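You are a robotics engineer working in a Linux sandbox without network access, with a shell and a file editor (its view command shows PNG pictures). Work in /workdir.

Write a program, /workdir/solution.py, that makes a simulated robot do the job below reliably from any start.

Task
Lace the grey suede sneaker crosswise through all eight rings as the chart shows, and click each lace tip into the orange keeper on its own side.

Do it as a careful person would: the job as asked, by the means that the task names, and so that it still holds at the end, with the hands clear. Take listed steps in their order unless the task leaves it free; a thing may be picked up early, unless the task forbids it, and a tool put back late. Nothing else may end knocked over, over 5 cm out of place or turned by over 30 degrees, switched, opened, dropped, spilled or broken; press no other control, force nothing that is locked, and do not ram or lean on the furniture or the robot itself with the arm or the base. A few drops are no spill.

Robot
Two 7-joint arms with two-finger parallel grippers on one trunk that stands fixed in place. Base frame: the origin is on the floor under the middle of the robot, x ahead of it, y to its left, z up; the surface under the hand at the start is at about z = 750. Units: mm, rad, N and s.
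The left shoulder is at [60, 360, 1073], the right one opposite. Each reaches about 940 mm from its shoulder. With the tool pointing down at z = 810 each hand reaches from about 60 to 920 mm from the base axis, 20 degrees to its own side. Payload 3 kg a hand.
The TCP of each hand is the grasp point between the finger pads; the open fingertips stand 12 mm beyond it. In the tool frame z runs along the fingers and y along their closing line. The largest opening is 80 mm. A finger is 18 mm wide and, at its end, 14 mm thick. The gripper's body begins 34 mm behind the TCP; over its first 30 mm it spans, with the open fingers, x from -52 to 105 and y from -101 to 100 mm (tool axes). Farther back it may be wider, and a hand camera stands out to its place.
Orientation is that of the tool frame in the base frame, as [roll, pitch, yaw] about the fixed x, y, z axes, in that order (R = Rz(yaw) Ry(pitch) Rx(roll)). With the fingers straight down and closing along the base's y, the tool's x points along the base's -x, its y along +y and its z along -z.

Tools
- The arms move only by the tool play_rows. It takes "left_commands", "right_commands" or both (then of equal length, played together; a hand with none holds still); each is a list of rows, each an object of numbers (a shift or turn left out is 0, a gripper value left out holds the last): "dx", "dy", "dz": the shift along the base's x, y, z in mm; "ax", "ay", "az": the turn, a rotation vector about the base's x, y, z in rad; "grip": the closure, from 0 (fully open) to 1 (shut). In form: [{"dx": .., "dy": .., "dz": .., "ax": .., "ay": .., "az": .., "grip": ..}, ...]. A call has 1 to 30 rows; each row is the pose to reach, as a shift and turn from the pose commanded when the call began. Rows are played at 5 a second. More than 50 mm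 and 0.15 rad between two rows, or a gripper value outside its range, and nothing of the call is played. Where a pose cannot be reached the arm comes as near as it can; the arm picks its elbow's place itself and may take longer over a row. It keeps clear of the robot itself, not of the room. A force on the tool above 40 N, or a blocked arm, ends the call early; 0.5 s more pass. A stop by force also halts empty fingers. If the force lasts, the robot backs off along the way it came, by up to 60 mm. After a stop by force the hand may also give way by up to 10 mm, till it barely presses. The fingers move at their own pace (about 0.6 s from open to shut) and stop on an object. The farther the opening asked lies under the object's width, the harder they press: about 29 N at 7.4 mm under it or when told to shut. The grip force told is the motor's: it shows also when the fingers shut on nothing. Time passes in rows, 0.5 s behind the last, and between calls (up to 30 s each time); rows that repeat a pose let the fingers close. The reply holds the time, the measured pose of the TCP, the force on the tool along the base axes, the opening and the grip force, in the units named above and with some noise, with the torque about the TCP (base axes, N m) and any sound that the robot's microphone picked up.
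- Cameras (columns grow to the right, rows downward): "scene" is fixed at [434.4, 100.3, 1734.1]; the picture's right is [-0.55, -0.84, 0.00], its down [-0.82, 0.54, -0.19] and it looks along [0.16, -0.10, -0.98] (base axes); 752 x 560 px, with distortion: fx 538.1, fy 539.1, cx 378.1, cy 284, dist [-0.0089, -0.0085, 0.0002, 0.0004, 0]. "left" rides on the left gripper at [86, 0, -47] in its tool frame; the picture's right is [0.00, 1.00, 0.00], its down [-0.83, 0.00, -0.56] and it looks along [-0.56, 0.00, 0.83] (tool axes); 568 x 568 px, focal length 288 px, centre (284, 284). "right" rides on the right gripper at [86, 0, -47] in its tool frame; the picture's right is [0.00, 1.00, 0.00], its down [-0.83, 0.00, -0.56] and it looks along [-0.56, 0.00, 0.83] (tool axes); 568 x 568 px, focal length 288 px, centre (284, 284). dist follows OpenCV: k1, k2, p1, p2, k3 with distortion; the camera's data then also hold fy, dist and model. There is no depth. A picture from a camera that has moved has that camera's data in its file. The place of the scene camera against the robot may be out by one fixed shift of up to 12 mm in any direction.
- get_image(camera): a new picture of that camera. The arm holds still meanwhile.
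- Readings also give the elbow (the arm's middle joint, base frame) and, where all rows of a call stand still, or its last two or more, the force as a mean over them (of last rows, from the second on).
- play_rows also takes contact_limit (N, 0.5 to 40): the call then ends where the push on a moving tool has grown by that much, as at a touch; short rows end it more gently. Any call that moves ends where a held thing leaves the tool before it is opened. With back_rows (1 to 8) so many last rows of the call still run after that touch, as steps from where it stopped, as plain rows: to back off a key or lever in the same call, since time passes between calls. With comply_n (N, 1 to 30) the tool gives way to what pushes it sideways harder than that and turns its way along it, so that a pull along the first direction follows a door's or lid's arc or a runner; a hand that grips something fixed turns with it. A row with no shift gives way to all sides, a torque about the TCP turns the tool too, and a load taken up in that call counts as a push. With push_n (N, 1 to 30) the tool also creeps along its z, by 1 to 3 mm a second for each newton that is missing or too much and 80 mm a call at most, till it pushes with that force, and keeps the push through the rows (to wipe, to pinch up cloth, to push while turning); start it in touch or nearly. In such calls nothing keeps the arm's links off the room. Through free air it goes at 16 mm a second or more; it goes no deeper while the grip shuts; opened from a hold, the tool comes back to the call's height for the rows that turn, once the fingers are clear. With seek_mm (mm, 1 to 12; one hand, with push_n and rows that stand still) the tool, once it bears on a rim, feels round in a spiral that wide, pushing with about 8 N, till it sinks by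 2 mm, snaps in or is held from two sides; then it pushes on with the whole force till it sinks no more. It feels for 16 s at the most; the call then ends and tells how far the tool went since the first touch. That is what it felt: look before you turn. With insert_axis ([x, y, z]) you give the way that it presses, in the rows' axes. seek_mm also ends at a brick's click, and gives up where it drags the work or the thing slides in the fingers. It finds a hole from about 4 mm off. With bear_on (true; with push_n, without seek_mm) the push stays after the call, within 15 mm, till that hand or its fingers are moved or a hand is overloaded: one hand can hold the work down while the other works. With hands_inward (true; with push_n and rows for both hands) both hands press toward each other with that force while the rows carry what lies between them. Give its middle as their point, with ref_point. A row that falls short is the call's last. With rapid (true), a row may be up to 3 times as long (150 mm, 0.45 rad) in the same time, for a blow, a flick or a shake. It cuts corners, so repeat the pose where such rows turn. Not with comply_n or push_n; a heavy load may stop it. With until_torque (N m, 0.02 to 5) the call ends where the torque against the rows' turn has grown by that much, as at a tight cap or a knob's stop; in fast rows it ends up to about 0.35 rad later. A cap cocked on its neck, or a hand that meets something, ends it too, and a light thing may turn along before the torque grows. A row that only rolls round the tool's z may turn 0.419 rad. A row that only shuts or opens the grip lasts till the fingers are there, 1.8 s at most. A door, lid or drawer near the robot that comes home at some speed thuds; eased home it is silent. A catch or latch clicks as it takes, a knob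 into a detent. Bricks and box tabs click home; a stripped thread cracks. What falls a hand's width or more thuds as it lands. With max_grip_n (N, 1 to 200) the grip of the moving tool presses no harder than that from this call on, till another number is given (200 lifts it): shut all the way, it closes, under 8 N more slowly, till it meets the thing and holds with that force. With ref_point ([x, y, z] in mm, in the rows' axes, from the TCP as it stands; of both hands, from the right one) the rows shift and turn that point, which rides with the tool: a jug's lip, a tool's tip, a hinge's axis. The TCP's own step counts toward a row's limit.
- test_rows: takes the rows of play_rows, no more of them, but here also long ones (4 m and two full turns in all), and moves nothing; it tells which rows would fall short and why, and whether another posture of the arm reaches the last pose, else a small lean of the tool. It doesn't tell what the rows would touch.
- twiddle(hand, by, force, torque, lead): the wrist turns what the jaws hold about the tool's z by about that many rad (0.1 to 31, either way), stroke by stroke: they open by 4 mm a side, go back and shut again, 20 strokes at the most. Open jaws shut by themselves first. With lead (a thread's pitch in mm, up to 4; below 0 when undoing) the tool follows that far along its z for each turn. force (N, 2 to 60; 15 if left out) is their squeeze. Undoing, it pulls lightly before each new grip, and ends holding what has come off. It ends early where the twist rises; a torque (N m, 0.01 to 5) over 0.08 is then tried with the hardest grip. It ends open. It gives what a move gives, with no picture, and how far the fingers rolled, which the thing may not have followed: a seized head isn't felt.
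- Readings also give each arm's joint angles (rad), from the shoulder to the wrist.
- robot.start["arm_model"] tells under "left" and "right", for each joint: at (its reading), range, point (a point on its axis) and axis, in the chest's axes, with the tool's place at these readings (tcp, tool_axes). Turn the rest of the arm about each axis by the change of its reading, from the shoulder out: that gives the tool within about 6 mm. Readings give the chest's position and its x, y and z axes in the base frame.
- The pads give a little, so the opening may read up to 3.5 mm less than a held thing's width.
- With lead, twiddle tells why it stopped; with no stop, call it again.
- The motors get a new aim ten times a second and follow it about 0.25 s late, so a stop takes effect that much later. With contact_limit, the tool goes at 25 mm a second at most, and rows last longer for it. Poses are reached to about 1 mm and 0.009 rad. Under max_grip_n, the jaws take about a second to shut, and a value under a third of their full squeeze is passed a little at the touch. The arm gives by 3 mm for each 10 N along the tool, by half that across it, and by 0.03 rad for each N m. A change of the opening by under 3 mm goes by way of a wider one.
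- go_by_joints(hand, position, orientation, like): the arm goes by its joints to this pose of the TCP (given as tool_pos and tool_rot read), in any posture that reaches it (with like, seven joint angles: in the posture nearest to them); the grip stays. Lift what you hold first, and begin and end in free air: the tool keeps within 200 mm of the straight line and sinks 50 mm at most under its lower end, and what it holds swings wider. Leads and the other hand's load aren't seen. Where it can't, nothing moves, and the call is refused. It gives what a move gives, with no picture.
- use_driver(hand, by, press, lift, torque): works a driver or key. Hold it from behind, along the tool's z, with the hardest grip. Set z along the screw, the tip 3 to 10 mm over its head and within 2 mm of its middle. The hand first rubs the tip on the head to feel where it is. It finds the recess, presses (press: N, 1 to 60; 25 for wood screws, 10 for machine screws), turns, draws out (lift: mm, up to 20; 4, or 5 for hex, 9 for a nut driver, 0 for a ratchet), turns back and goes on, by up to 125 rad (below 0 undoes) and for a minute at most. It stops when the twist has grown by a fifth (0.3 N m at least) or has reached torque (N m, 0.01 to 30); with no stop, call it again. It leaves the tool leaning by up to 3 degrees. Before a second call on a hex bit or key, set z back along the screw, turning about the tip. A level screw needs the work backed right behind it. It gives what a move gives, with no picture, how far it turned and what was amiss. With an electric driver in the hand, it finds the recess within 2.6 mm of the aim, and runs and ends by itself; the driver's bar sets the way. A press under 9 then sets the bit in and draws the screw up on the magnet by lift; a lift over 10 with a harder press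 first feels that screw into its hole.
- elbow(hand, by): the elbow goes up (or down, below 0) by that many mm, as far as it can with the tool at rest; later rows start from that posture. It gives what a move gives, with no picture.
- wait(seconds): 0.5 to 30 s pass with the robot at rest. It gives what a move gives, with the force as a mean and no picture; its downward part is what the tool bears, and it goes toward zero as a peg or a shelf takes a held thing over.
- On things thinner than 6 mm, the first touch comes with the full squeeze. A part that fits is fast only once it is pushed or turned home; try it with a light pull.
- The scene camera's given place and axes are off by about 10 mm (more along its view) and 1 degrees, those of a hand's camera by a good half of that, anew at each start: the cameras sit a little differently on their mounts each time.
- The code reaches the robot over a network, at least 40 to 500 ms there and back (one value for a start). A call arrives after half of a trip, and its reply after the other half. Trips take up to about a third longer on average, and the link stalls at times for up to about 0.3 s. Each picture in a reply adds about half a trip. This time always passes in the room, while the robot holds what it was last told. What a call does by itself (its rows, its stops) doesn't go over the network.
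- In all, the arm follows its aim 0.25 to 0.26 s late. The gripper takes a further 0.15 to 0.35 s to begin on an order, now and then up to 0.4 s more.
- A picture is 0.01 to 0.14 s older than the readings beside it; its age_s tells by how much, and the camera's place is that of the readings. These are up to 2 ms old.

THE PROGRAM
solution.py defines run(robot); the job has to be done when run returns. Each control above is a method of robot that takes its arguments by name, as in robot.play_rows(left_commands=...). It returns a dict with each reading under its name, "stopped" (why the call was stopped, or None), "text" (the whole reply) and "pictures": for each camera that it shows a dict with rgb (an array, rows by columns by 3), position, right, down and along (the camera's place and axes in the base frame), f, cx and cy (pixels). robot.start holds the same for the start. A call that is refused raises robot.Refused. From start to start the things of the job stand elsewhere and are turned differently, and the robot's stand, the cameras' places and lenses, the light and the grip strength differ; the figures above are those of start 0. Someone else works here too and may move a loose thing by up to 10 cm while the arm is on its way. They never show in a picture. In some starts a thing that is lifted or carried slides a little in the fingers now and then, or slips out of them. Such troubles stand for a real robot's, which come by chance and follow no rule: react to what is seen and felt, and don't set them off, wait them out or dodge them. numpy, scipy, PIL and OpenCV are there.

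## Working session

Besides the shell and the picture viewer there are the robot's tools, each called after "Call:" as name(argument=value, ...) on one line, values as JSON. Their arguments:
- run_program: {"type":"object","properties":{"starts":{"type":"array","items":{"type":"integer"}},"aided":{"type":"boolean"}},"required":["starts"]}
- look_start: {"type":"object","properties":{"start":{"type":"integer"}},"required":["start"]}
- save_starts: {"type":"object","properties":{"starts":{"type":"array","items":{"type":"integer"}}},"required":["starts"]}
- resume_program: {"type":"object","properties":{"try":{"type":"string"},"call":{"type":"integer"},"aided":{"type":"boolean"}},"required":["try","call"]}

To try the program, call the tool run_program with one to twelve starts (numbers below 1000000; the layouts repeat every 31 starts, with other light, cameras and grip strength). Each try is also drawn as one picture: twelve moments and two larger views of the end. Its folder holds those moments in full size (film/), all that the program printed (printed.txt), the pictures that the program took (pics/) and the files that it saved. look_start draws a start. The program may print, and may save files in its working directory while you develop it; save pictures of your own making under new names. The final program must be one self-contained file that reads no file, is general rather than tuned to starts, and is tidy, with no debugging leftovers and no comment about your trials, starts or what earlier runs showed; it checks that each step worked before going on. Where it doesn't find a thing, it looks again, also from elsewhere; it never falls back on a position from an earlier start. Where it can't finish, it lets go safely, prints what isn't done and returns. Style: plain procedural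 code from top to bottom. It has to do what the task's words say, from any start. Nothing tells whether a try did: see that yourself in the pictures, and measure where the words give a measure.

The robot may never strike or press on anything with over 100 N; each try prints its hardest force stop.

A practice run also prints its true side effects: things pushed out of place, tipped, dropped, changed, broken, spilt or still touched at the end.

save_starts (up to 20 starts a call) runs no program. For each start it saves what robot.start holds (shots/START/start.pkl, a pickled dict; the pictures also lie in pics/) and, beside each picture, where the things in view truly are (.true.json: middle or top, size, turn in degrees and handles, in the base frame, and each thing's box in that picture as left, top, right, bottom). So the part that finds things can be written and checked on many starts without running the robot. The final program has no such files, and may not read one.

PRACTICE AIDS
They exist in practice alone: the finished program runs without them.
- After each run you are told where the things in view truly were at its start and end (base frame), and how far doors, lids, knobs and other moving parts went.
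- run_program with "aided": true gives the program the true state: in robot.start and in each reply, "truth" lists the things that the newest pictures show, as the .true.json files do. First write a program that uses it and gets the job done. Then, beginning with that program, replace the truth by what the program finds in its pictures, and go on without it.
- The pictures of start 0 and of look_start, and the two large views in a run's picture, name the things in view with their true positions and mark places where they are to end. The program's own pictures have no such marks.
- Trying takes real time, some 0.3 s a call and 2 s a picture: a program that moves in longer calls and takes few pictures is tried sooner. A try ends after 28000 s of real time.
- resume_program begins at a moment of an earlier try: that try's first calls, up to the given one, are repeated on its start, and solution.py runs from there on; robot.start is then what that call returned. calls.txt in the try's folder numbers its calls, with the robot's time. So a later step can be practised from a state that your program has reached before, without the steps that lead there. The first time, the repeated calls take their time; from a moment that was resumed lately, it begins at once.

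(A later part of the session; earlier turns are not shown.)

View /workdir/tmp/m0.png

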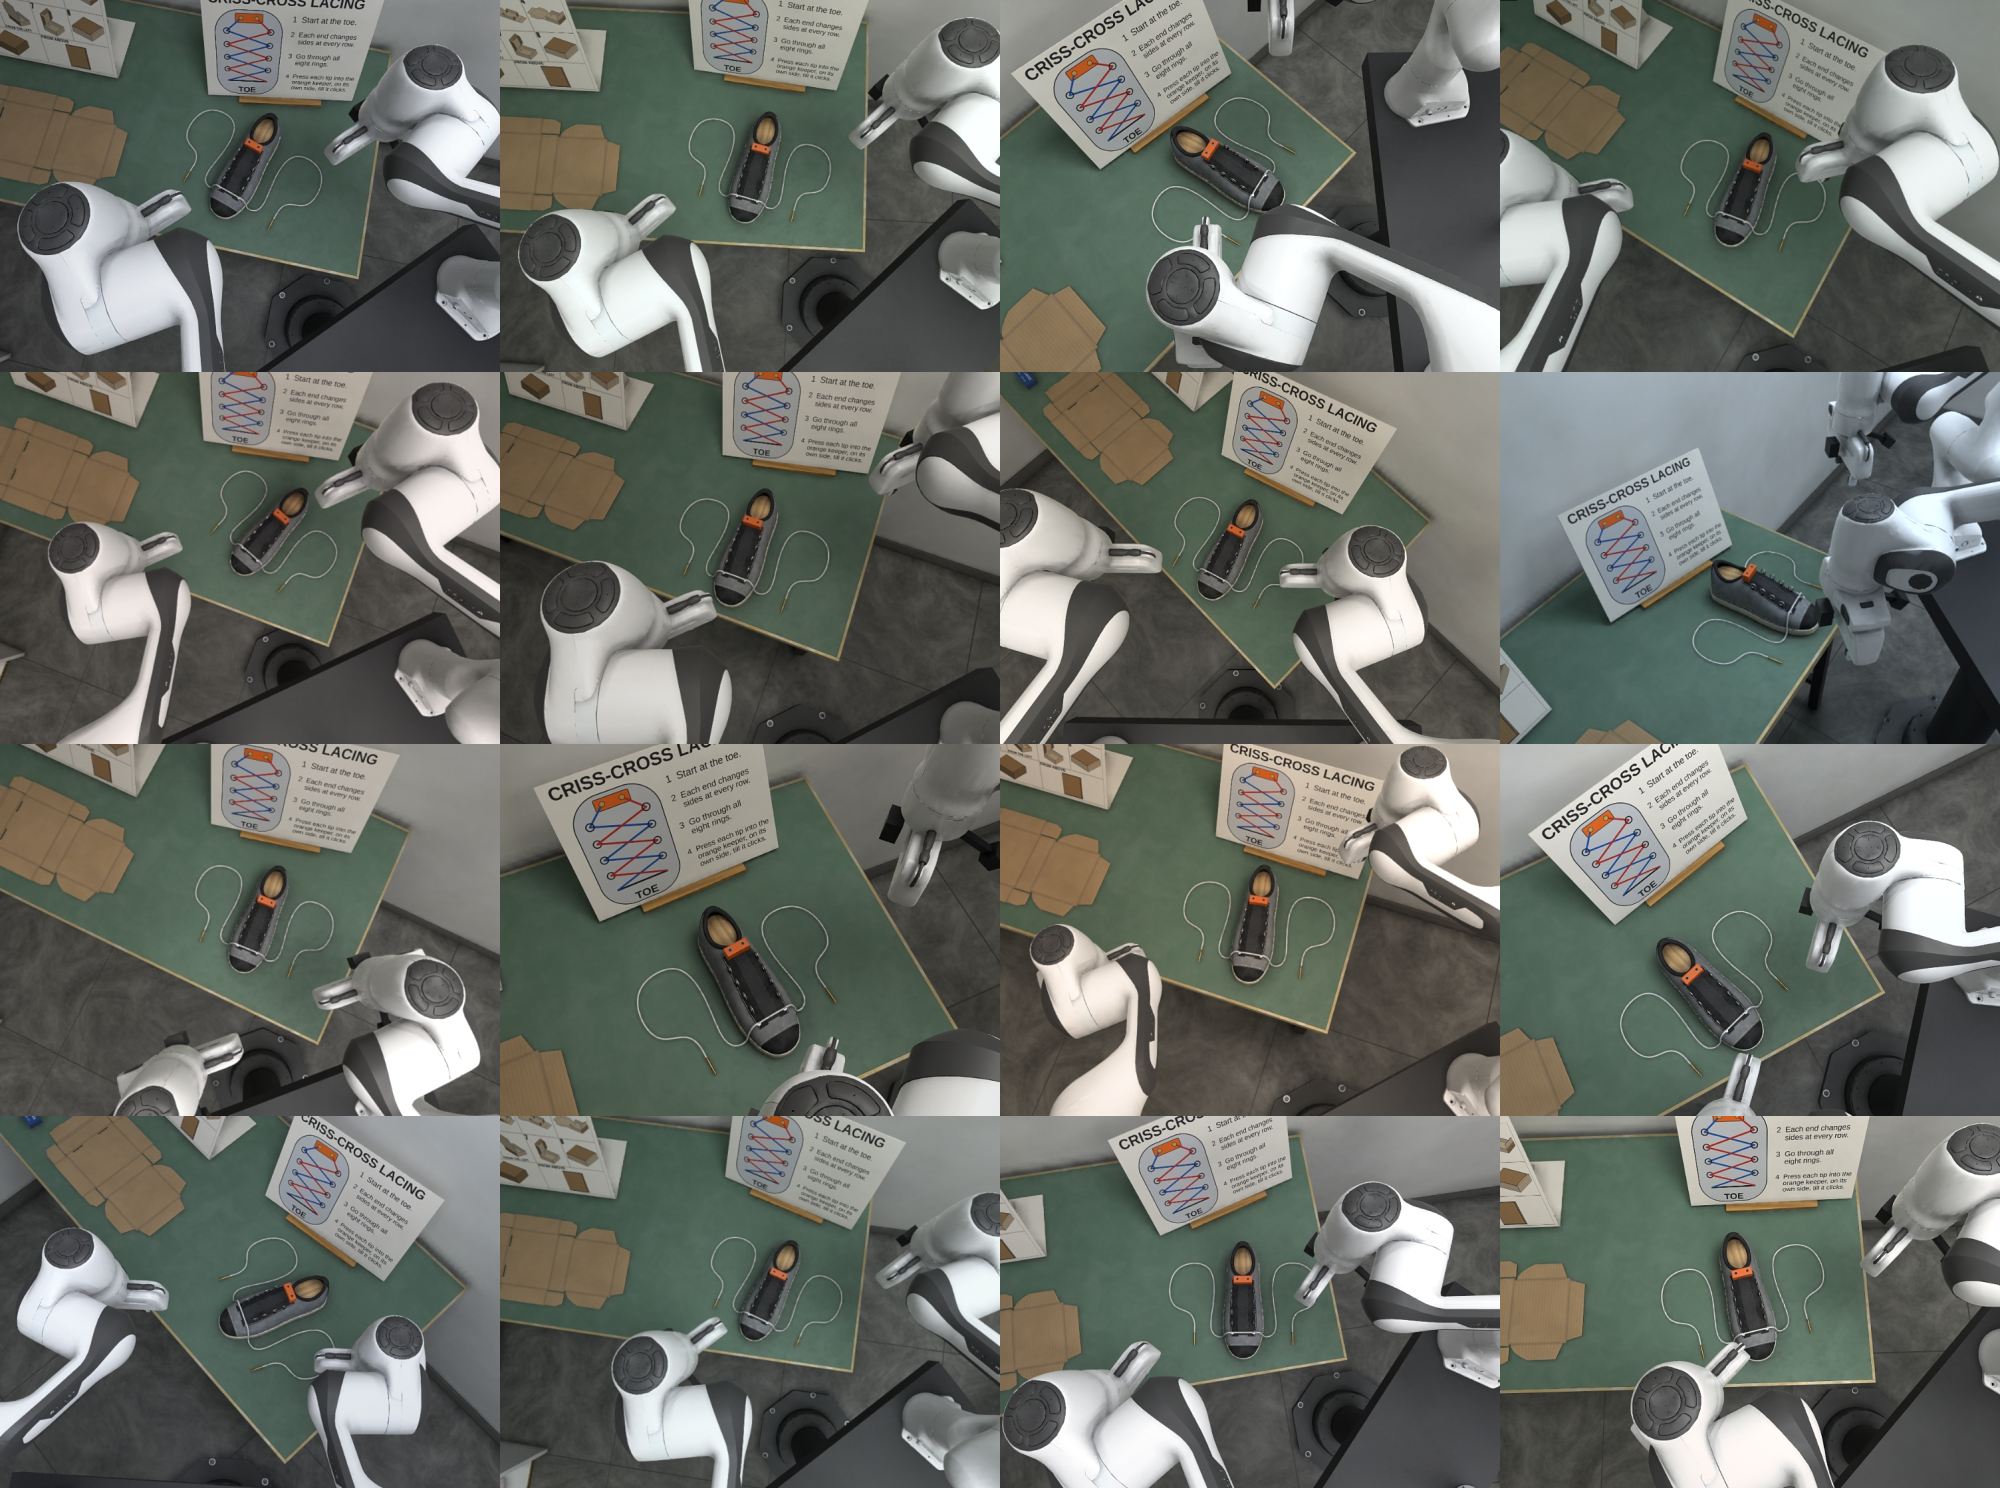

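View /workdir/tmp/m1.png

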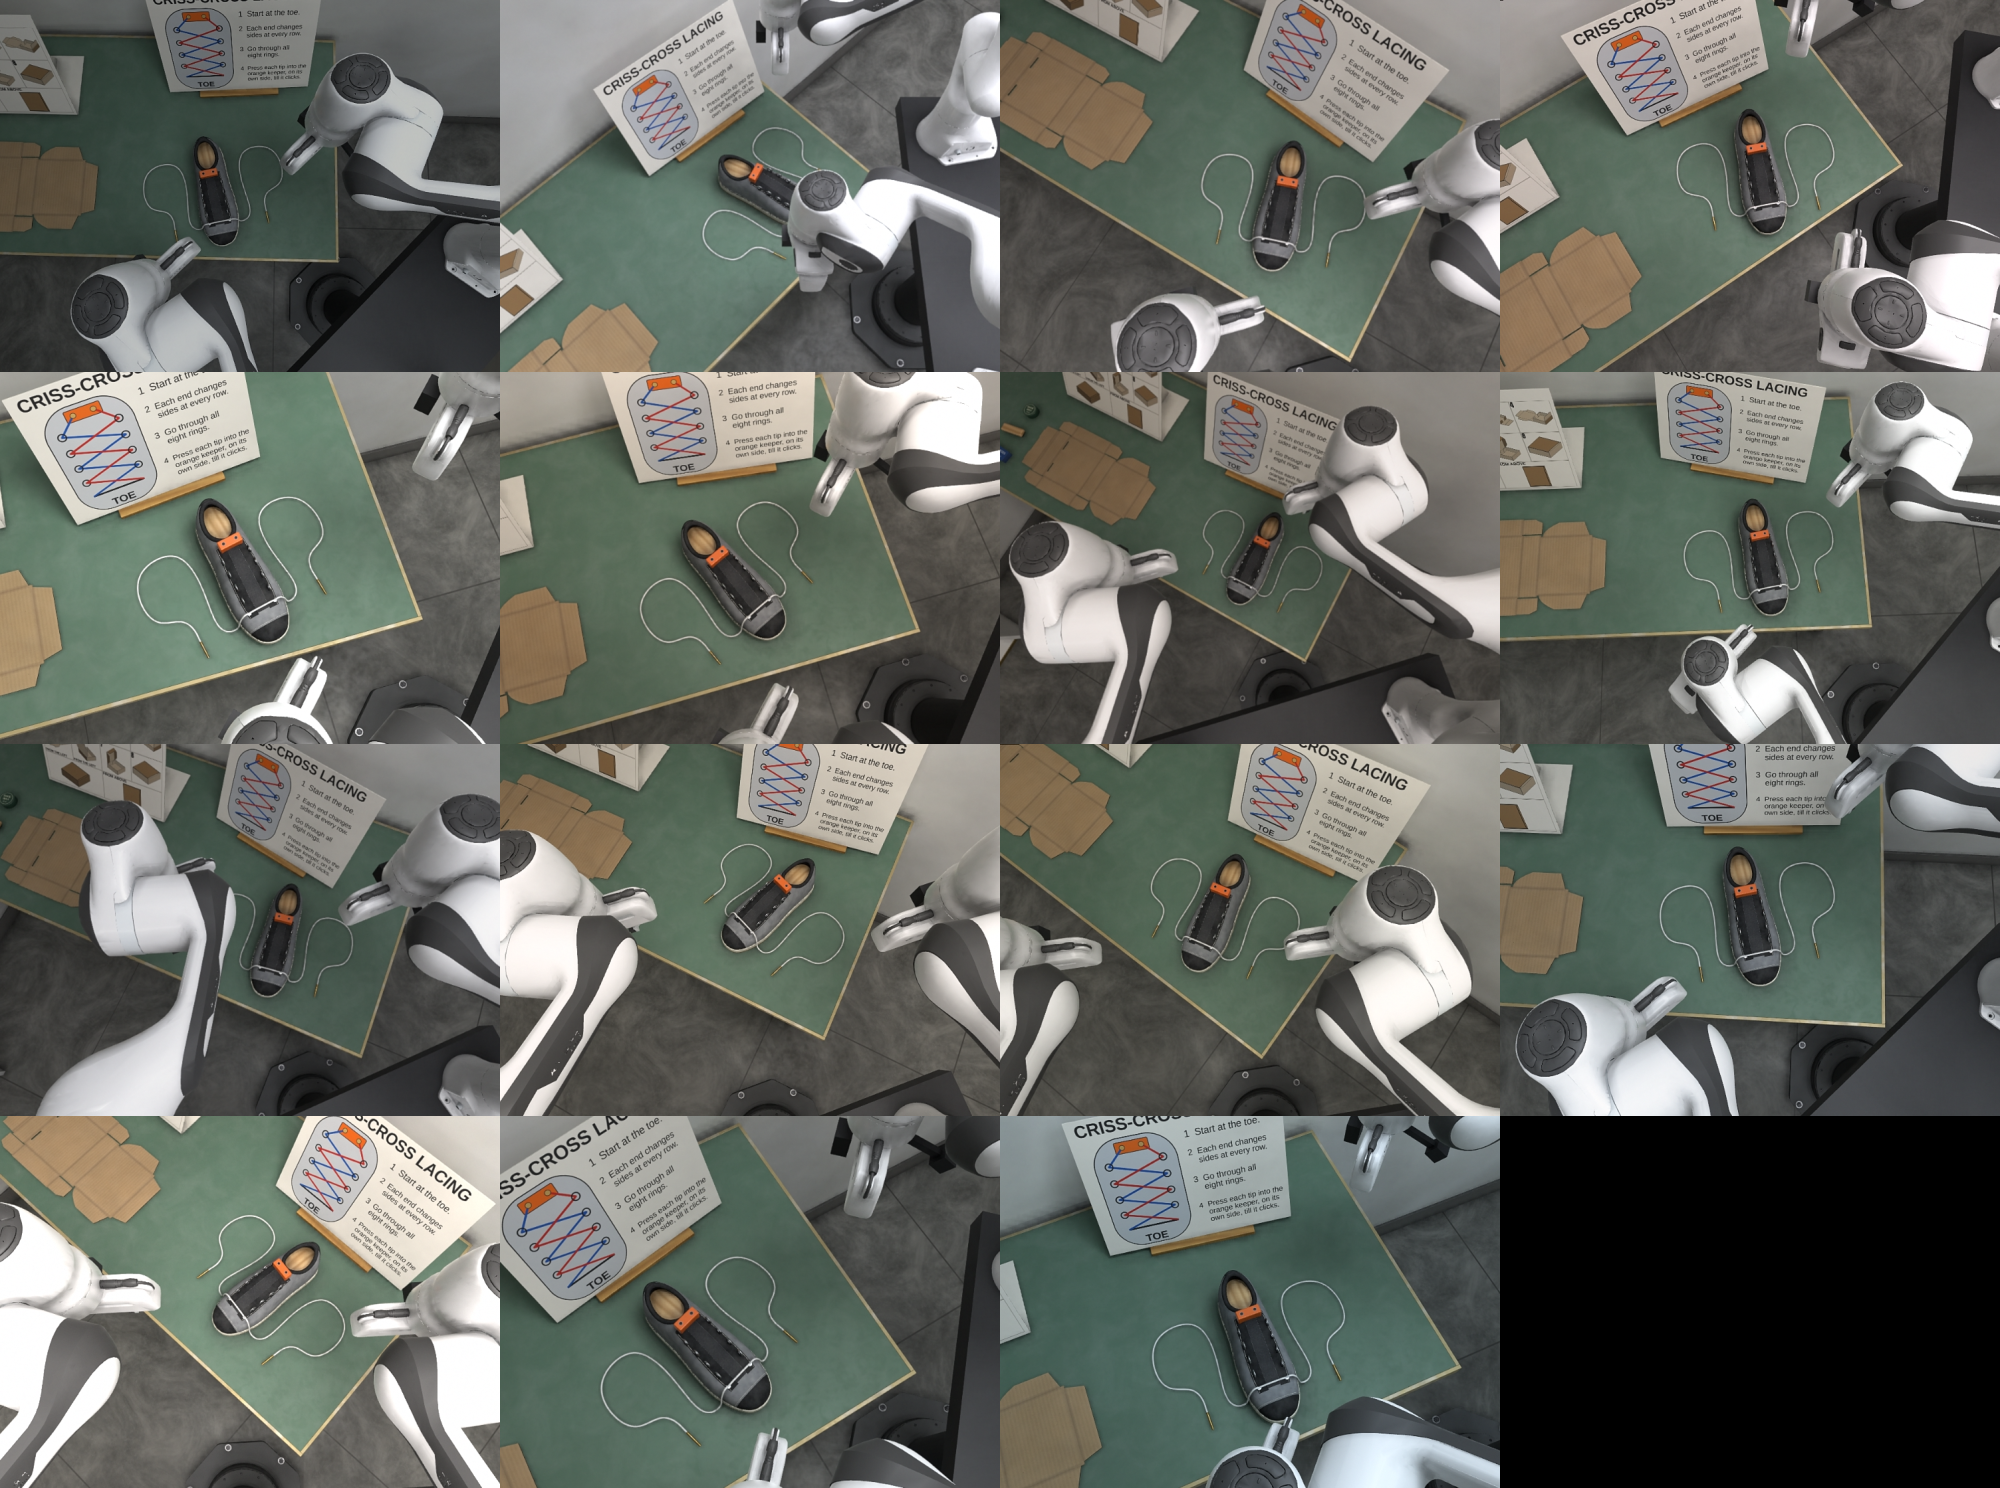

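```bash
cd /workdir; cat > lib0.py <<'E'
import numpy as np, cv2, pickle, time
from scipy.spatial.transform import Rotation as Rot
Z=np.array([0,0,1.])
class S: pass
def unit(v): v=np.asarray(v,float); return v/np.linalg.norm(v)
def pose(h):
    return np.array(S.r[h+'_tool_pos'],float), Rot.from_euler('xyz',S.r[h+'_tool_rot']).as_matrix()
def frame(x,z):
    z=unit(z); x=unit(np.asarray(x,float)-z*np.dot(x,z)); return np.column_stack([x,np.cross(z,x),z])
def move(h,p,R=None,grip=None,step=40,astep=0.13,hold=1,**kw):
    p0,R0=S.cmd[h]
    if R is None: R=R0
    p=np.asarray(p,float)
    rv=Rot.from_matrix(R@R0.T).as_rotvec()
    n=int(max(1,np.ceil(np.linalg.norm(p-p0)/step),np.ceil(np.linalg.norm(rv)/astep)))
    if n+hold>30:
        move(h,(p+p0)/2,Rot.from_rotvec(rv/2).as_matrix()@R0,grip,step,astep,0,**kw)
        return move(h,p,R,grip,step,astep,hold,**kw)
    rows=[]
    for i in list(range(1,n+1))+[n]*hold:
        d=(p-p0)*i/n; a=rv*i/n
        row=dict(dx=d[0],dy=d[1],dz=d[2],ax=a[0],ay=a[1],az=a[2])
        if grip is not None: row['grip']=grip
        rows.append({k:float(v) for k,v in row.items()})
    S.r=S.robot.play_rows(**{h+'_commands':rows},**kw)
    pm,Rm=pose(h)
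    e=np.linalg.norm(pm-p); ea=np.linalg.norm(Rot.from_matrix(Rm@R.T).as_rotvec())
    if S.r['stopped'] or e>3 or ea>0.03:
        print('move',h,'stopped',S.r['stopped'],'err',np.round(pm-p,1),round(ea,3)); S.cmd[h]=(pm,Rm)
    else: S.cmd[h]=(p,R)
    return S.r
def snap(c,name):
    r=S.robot.get_image(camera=c)
    pic=r['pictures'][c]
    d=dict(pic); d['reading']={k:v for k,v in r.items() if k!='pictures'}; d['last']={k:v for k,v in S.r.items() if k!='pictures'}
    pickle.dump(d,open(name+'.pkl','wb'))
    return pic
def init(robot):
    S.robot=robot; S.r=robot.start; S.cmd={h:pose(h) for h in('left','right')}
def shoe_truth():
    t=[x for x in S.robot.start['truth'] if 'sneaker' in x['name']][0]
    a=np.radians(t['yaw']+90); u=np.array([np.cos(a),np.sin(a),0]); v=np.cross(Z,u)
    S.o=np.array([t['centre'][0],t['centre'][1],750.]); S.B=np.column_stack([u,v,Z])
def W(u,v,z): return S.o+S.B@np.array([u,v,z],float)
def D(u,v,z): return S.B@np.array([u,v,z],float)
E
cat > e1.py <<'E'
CAM=np.array([86,0,-47.]); AL=unit([-0.5635,0,0.826])
def view(h,target,xdir,zdir,dist,name):
    R=frame(xdir,zdir)
    p=target-R@AL*dist-R@CAM
    print(name,np.round(S.B.T@(p-S.o)))
    move(h,p,R,hold=2)
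    print(S.r['text'])
    snap(h,name)
def run(robot):
    init(robot); shoe_truth()
    print(robot.start['truth'])
    p,R=S.cmd['right']; move('right',p+[-100,-150,60])
    h='left'
    view(h,W(0,0,90),D(-1,0,0),-Z,260,'a0')
    view(h,W(-50,0,80),D(-1,0,0),-Z,170,'a1')
    view(h,W(30,0,110),D(-1,0,0),-Z,150,'a2')
    view(h,W(0,0,90),D(-1,0,0),D(-0.45,0,-1),220,'a3')
    view(h,W(0,0,90),D(-1,-1,0),-Z,200,'a4')
    view(h,W(0,0,90),D(0,-1,0),-Z,200,'a5')
    view(h,W(-30,0,85),D(0,-1,0),D(0,0.5,-1),150,'a6')
    view(h,W(20,0,100),D(0,-1,0),D(0,0.5,-1),150,'a7')
    view(h,W(0,0,90),D(0,-1,0),D(0,0.9,-1),220,'a8')
    snap('scene','s')
E
cat lib0.py e1.py > solution.py
```

```text
(no output)
```

Call:
run_program(starts=[0], aided=true)

```text
start 0: the program ran to its end; ended at 21 s after 20 calls; force stops 0; side effects: none; picture: runs/004_start0/film.png
truly, at the start (base frame, mm): white shoelace middle [752.0, 16.0, 757.0]; brass lace tip middle [714.0, 116.0, 753.0], turned -153.0 degrees; white shoelace middle [534.0, -96.0, 757.0]; brass lace tip middle [474.0, -7.0, 753.0], turned -153.0 degrees; grey suede sneaker middle [639.0, -31.0, 812.0], turned -153.0 degrees; lacing chart middle [812.0, -266.0, 892.0], turned -125.0 degrees
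truly, at the end (base frame, mm): white shoelace middle [752.0, 16.0, 757.0]; brass lace tip middle [714.0, 116.0, 753.0], turned -153.0 degrees; white shoelace middle [534.0, -96.0, 757.0]; brass lace tip middle [474.0, -7.0, 753.0], turned -153.0 degrees; grey suede sneaker middle [639.0, -31.0, 812.0], turned -153.0 degrees; lacing chart middle [812.0, -266.0, 892.0], turned -125.0 degrees
truly, parts that move: brown card box lid flap turns from 90 (shut) to 0 (open) degrees: 0 at the start, 0 to 0 on the way, 0 at the end

left_mean force: [-0.18, 0.1, 0.01]
left_moment: [-0.01, 0.02, -0.02]
left_grip_width: 80.2
left_gripper_force: 0.1
left_joint angles: [0.897, 0.482, -0.237, 1.932, -0.571, 0.621, 1.613]
left_elbow: [211.7, 201.9, 1317.0]
right_tool_pos: [403.5, -379.3, 1100.7]
right_tool_rot: [-3.142, 0.0, 3.142]
right_force: [0.0, 0.4, -0.2]
right_mean force: [0.2, 0.11, -0.07]
right_moment: [0.02, 0.04, -0.01]
right_grip_width: 79.9
right_gripper_force: 0.0
right_joint angles: [0.031, -0.672, -0.075, 2.616, -0.051, 1.196, -0.01]
right_elbow: [-73.5, -369.9, 1370.7]
left joints allow a turn about the tool's z of: [5.411, -1.396]
chest position: [0.1, -0.1, 1073.0]
chest axes: [[1.0, 0.0, 0.0], [0.0, 1.0, 0.0], [0.0, 0.0, 1.0]]
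a7 [ 20. -33. 169.]
clock: 18.7
left_tool_pos: [617.5, -64.6, 918.0]
left_tool_rot: [-3.14, 0.471, -2.674]
left_force: [-0.7, -0.1, 0.6]
left_mean force: [0.28, -0.04, 0.26]
left_moment: [0.01, -0.03, -0.03]
left_grip_width: 80.2
left_gripper_force: 0.0
left_joint angles: [0.892, 0.578, -0.199, 1.728, -0.504, 0.731, 1.562]
left_elbow: [223.1, 184.0, 1294.3]
right_tool_pos: [403.5, -379.4, 1100.7]
right_tool_rot: [-3.142, 0.0, 3.142]
right_force: [-0.9, 0.0, 0.4]
right_mean force: [0.32, 0.21, 0.11]
right_moment: [0.01, -0.02, -0.03]
right_grip_width: 79.9
right_gripper_force: 0.1
right_joint angles: [0.031, -0.672, -0.075, 2.616, -0.051, 1.196, -0.01]
right_elbow: [-73.5, -369.9, 1370.7]
left joints allow a turn about the tool's z of: [5.411, -1.222]
chest position: [0.1, -0.1, 1073.0]
chest axes: [[1.0, 0.0, 0.0], [0.0, 1.0, 0.0], [0.0, 0.0, 1.0]]
a8 [   0. -118.  165.]
move left stopped None err [-0.7  3.7  0.6] 0.011
clock: 20.4
left_tool_pos: [532.8, -81.0, 915.3]
left_tool_rot: [-3.136, 0.742, -2.671]
left_force: [-0.4, -0.1, -0.8]
left_mean force: [-0.69, 0.08, -0.21]
left_moment: [-0.01, 0.02, 0.02]
left_grip_width: 80.2
left_gripper_force: 0.0
left_joint angles: [1.192, 0.49, -0.339, 1.923, -0.862, 0.785, 2.011]
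left_elbow: [166.1, 169.3, 1314.7]
right_tool_pos: [403.4, -379.3, 1100.7]
right_tool_rot: [-3.142, 0.0, 3.142]
right_force: [-0.6, 0.4, -0.7]
right_mean force: [-0.16, -0.26, -0.33]
right_moment: [0.01, 0.03, 0.01]
right_grip_width: 79.9
right_gripper_force: 0.0
right_joint angles: [0.031, -0.672, -0.075, 2.616, -0.051, 1.196, -0.01]
right_elbow: [-73.5, -369.9, 1370.7]
left joints allow a turn about the tool's z of: [5.76, -1.222]
chest position: [0.1, -0.1, 1073.0]
chest axes: [[1.0, 0.0, 0.0], [0.0, 1.0, 0.0], [0.0, 0.0, 1.0]]
```

```bash
cd /workdir; ls -R runs/004_start0; cat runs/004_start0/calls.txt; head -60 runs/004_start0/printed.txt | cut -c1-600
```

```text
runs/004_start0:
a0.pkl
a1.pkl
a2.pkl
a3.pkl
a4.pkl
a5.pkl
a6.pkl
a7.pkl
a8.pkl
calls.txt
film
film.png
pics
printed.txt
s.pkl
solution.py

runs/004_start0/film:
00_0s.png
01_0s.png
02_6s.png
03_6s.png
04_13s.png
05_13s.png
06_19s.png
07_19s.png
08_21s.png
09_21s.png
10_21s.png
11_21s.png

runs/004_start0/pics:
000_left.json
000_left.png
000_right.json
000_right.png
000_scene.json
000_scene.png
003_left.json
003_left.png
006_left.json
006_left.png
008_left.json
008_left.png
010_left.json
010_left.png
013_left.json
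013_left.png
015_left.json
015_left.png
017_left.json
017_left.png
020_left.json
020_left.png
022_left.json
022_left.png
023_scene.json
023_scene.png
1 1.9 s play_rows
2 4.7 s play_rows
3 4.8 s get_image
4 6.4 s play_rows
5 6.5 s get_image
6 8.1 s play_rows
7 8.2 s get_image
8 10.1 s play_rows
9 10.2 s get_image
10 12.8 s play_rows
11 12.8 s get_image
12 15.2 s play_rows
13 15.4 s get_image
14 17.2 s play_rows
15 17.2 s get_image
16 18.7 s play_rows
17 18.8 s get_image
18 20.4 s play_rows
19 20.4 s get_image
20 20.5 s get_image
[{'name': 'white shoelace', 'centre': [752.0, 16.0, 757.0], 'corners': [[722.0, 100.0, 753.0], [625.0, 57.0, 816.0], [789.0, -80.0, 752.0], [853.0, -14.0, 752.0]], 'top_z': 818.0}, {'name': 'brass lace tip', 'centre': [714.0, 116.0, 753.0], 'size': [5.0, 5.0, 36.0], 'yaw': -153.0, 'tilt': 90, 'foot_top_z': [750.0, 755.0]}, {'name': 'white shoelace', 'centre': [534.0, -96.0, 757.0], 'corners': [[482.0, -23.0, 753.0], [499.0, -196.0, 752.0], [591.0, -183.0, 752.0], [575.0, 31.0, 816.0]], 'top_z': 818.0}, {'name': 'brass lace tip', 'centre': [474.0, -7.0, 753.0], 'size': [5.0, 5.0, 36.0], 'yaw': 
a0 [-61.   0. 258.]
clock: 4.7
left_tool_pos: [610.8, 21.3, 1009.0]
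left_tool_rot: [-3.138, -0.002, 2.042]
left_force: [0.8, 0.0, -0.6]
left_mean force: [0.09, -0.64, -0.22]
left_moment: [-0.06, -0.01, 0.0]
left_grip_width: 80.2
left_gripper_force: 0.0
left_joint angles: [0.297, 0.367, 0.286, 1.752, -0.115, 1.044, -0.476]
left_elbow: [233.0, 283.5, 1338.7]
right_tool_pos: [403.5, -379.6, 1100.7]
right_tool_rot: [-3.142, 0.0, 3.142]
right_force: [-0.4, -0.3, 0.2]
right_mean force: [0.0, 0.0, -0.1]
right_moment: [0.01, -0.02, -0.02]
right_grip_width: 79.9
right_gripper_force: 0.2
right_joint angles: [0.03, -0.672, -0.077, 2.616, -0.051, 1.196, -0.01]
right_elbow: [-70.7, -368.4, 1372.6]
left joints allow a turn about the tool's z of: [3.665, -2.618]
chest position: [0.1, -0.2, 1073.0]
chest axes: [[1.0, -0.0001, 0.0], [0.0001, 1.0, 0.0001], [0.0, -0.0001, 1.0]]
a1 [-60.  -0. 173.]
clock: 6.4
left_tool_pos: [610.3, 24.0, 923.1]
left_tool_rot: [-3.138, -0.002, 2.042]
left_force: [0.5, 0.2, -0.3]
left_mean force: [-0.01, 0.37, -0.46]
left_moment: [0.0, 0.02, -0.02]
left_grip_width: 80.2
left_gripper_force: 0.1
left_joint angles: [0.305, 0.471, 0.265, 1.827, -0.155, 0.866, -0.454]
left_elbow: [256.1, 272.4, 1318.0]
right_tool_pos: [403.6, -379.2, 1100.7]
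right_tool_rot: [-3.142, 0.0, 3.142]
right_force: [-0.6, 0.5, 0.3]
right_mean force: [-0.03, 0.03, -0.06]
right_moment: [0.04, 0.0, 0.0]
right_grip_width: 79.9
right_gripper_force: 0.1
right_joint angles: [0.031, -0.672, -0.075, 2.616, -0.051, 1.196, -0.009]
right_elbow: [-70.9, -370.6, 1372.3]
left joints allow a turn about the tool's z of: [3.665, -3.142]
chest position: [0.1, -0.1, 1073.0]
chest axes: [[1.0, 0.0, 0.0], [0.0, 1.0, 0.0], [0.0, 0.0, 1.0]]
a2 [ 31.   0. 187.]
clock: 8.1
left_tool_pos: [651.7, -60.0, 936.9]
left_tool_rot: [-3.138, -0.002, 2.042]
left_force: [-0.2, -0.5, -0.2]
left_mean force: [0.46, -0.67, 0.22]
left_moment: [0.02, -0.02, -0.02]
left_grip_width: 80.2
left_gripper_force: 0.1
left_joint angles: [0.422, 0.705, 0.26, 1.403, -0.19, 1.061, -0.382]
left_elbow: [291.0, 229.3, 1262.5]
right_tool_pos: [403.6, -379.3, 1100.7]
right_tool_rot: [-3.142, 0.0, 3.142]
```

View /workdir/runs/004_start0/film.png

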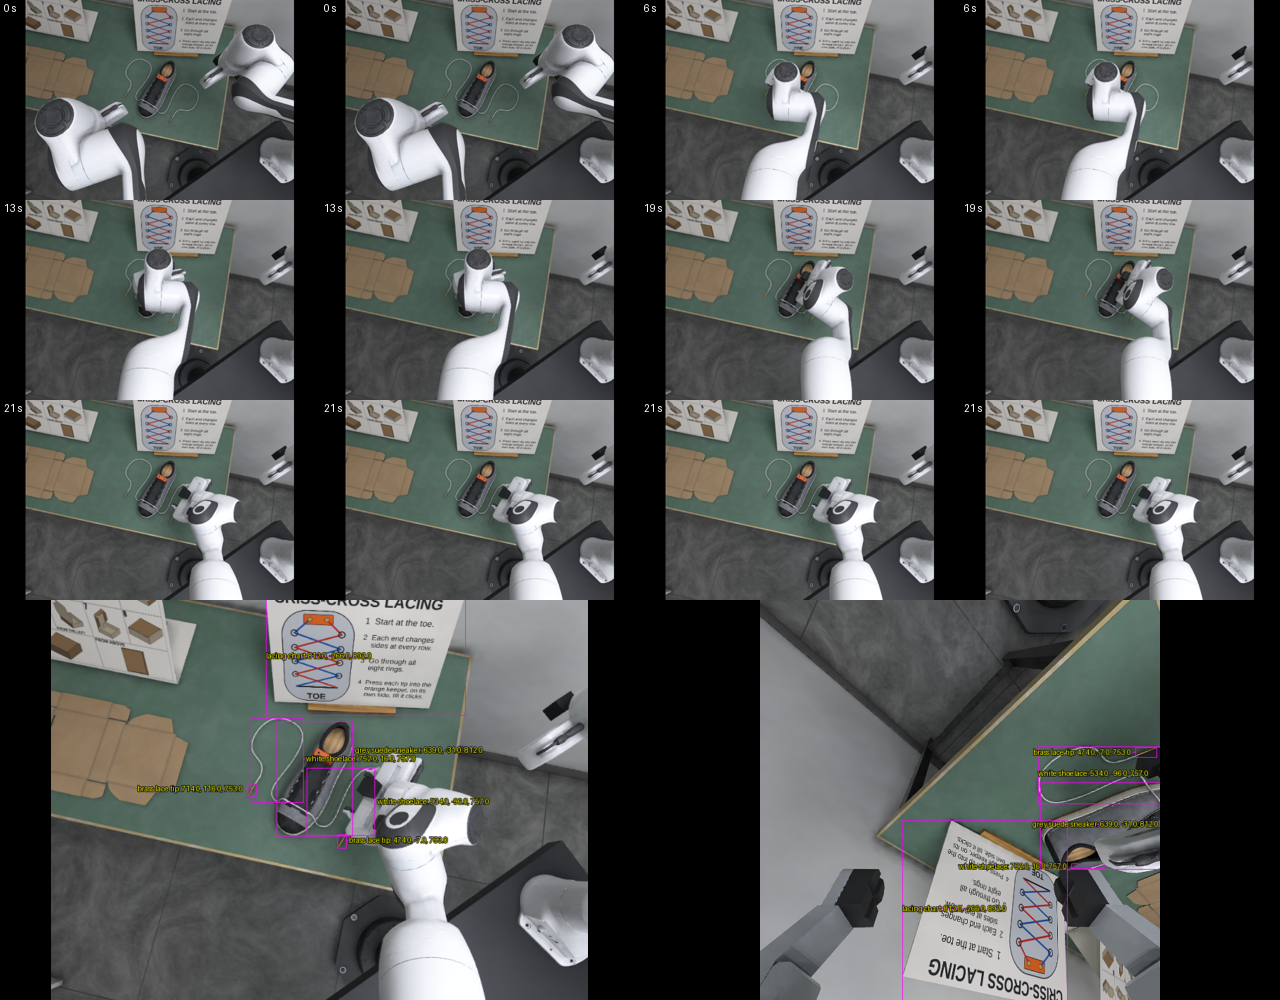

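```bash
cd /workdir; cat > mont.py <<'E'
import sys,pickle,cv2,numpy as np
# usage: mont.py out cols scale crop(x0,y0,x1,y1|-) files...
out,cols,sc,crop=sys.argv[1],int(sys.argv[2]),float(sys.argv[3]),sys.argv[4]
ims=[]
for f in sys.argv[5:]:
    im=pickle.load(open(f,'rb'))['rgb'][:,:,::-1] if f.endswith('pkl') else cv2.imread(f)
    if crop!='-':
        a=[int(x) for x in crop.split(',')]; im=im[a[1]:a[3],a[0]:a[2]]
    im=cv2.resize(np.ascontiguousarray(im),None,fx=sc,fy=sc,interpolation=cv2.INTER_CUBIC if sc>1 else cv2.INTER_AREA)
    cv2.putText(im,f.split('/')[-1].split('.')[0],(4,16),0,0.55,(0,255,255),1,cv2.LINE_AA); ims.append(im)
H=max(i.shape[0] for i in ims); Wd=max(i.shape[1] for i in ims)
ims=[np.pad(i,((0,H-i.shape[0]),(0,Wd-i.shape[1]),(0,0))) for i in ims]
while len(ims)%cols: ims.append(ims[0]*0)
cv2.imwrite(out,np.vstack([np.hstack(ims[i:i+cols]) for i in range(0,len(ims),cols)]))
E
python3 mont.py tmp/a.png 3 1 - runs/004_start0/a?.pkl
```

```text
(no output)
```

View /workdir/tmp/a.png

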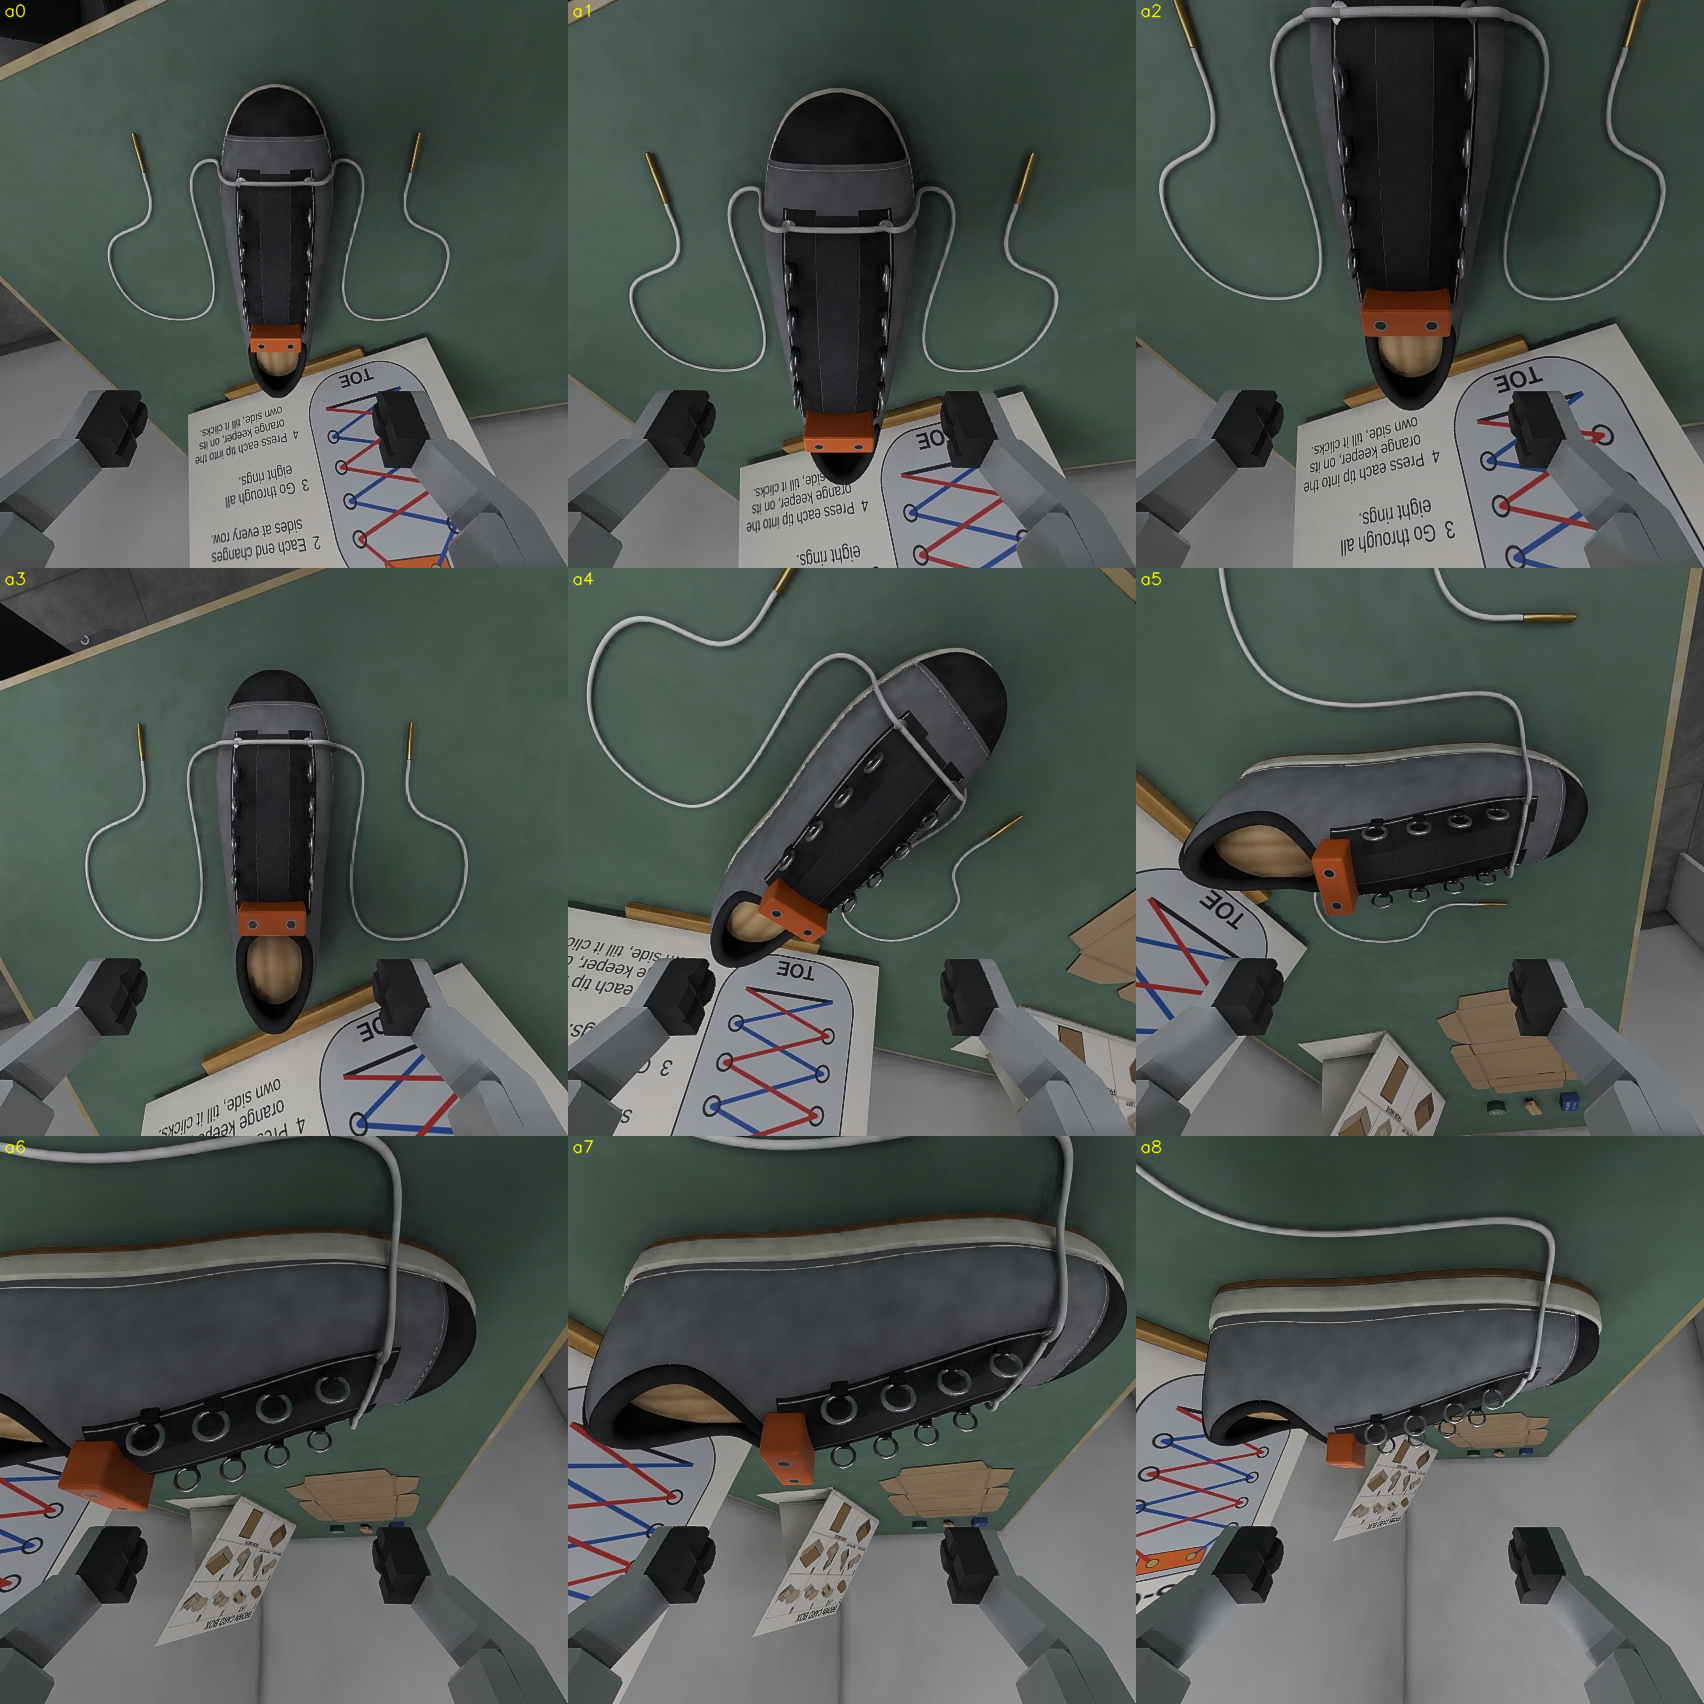

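```bash
cd /workdir; python3 mont.py tmp/a.png 1 4 40,170,480,400 runs/004_start0/a6.pkl; python3 mont.py tmp/b.png 1 4 160,170,520,370 runs/004_start0/a7.pkl;  python3 mont.py tmp/c.png 1 4 30,220,460,470 runs/004_start0/a5.pkl
```

```text
(no output)
```

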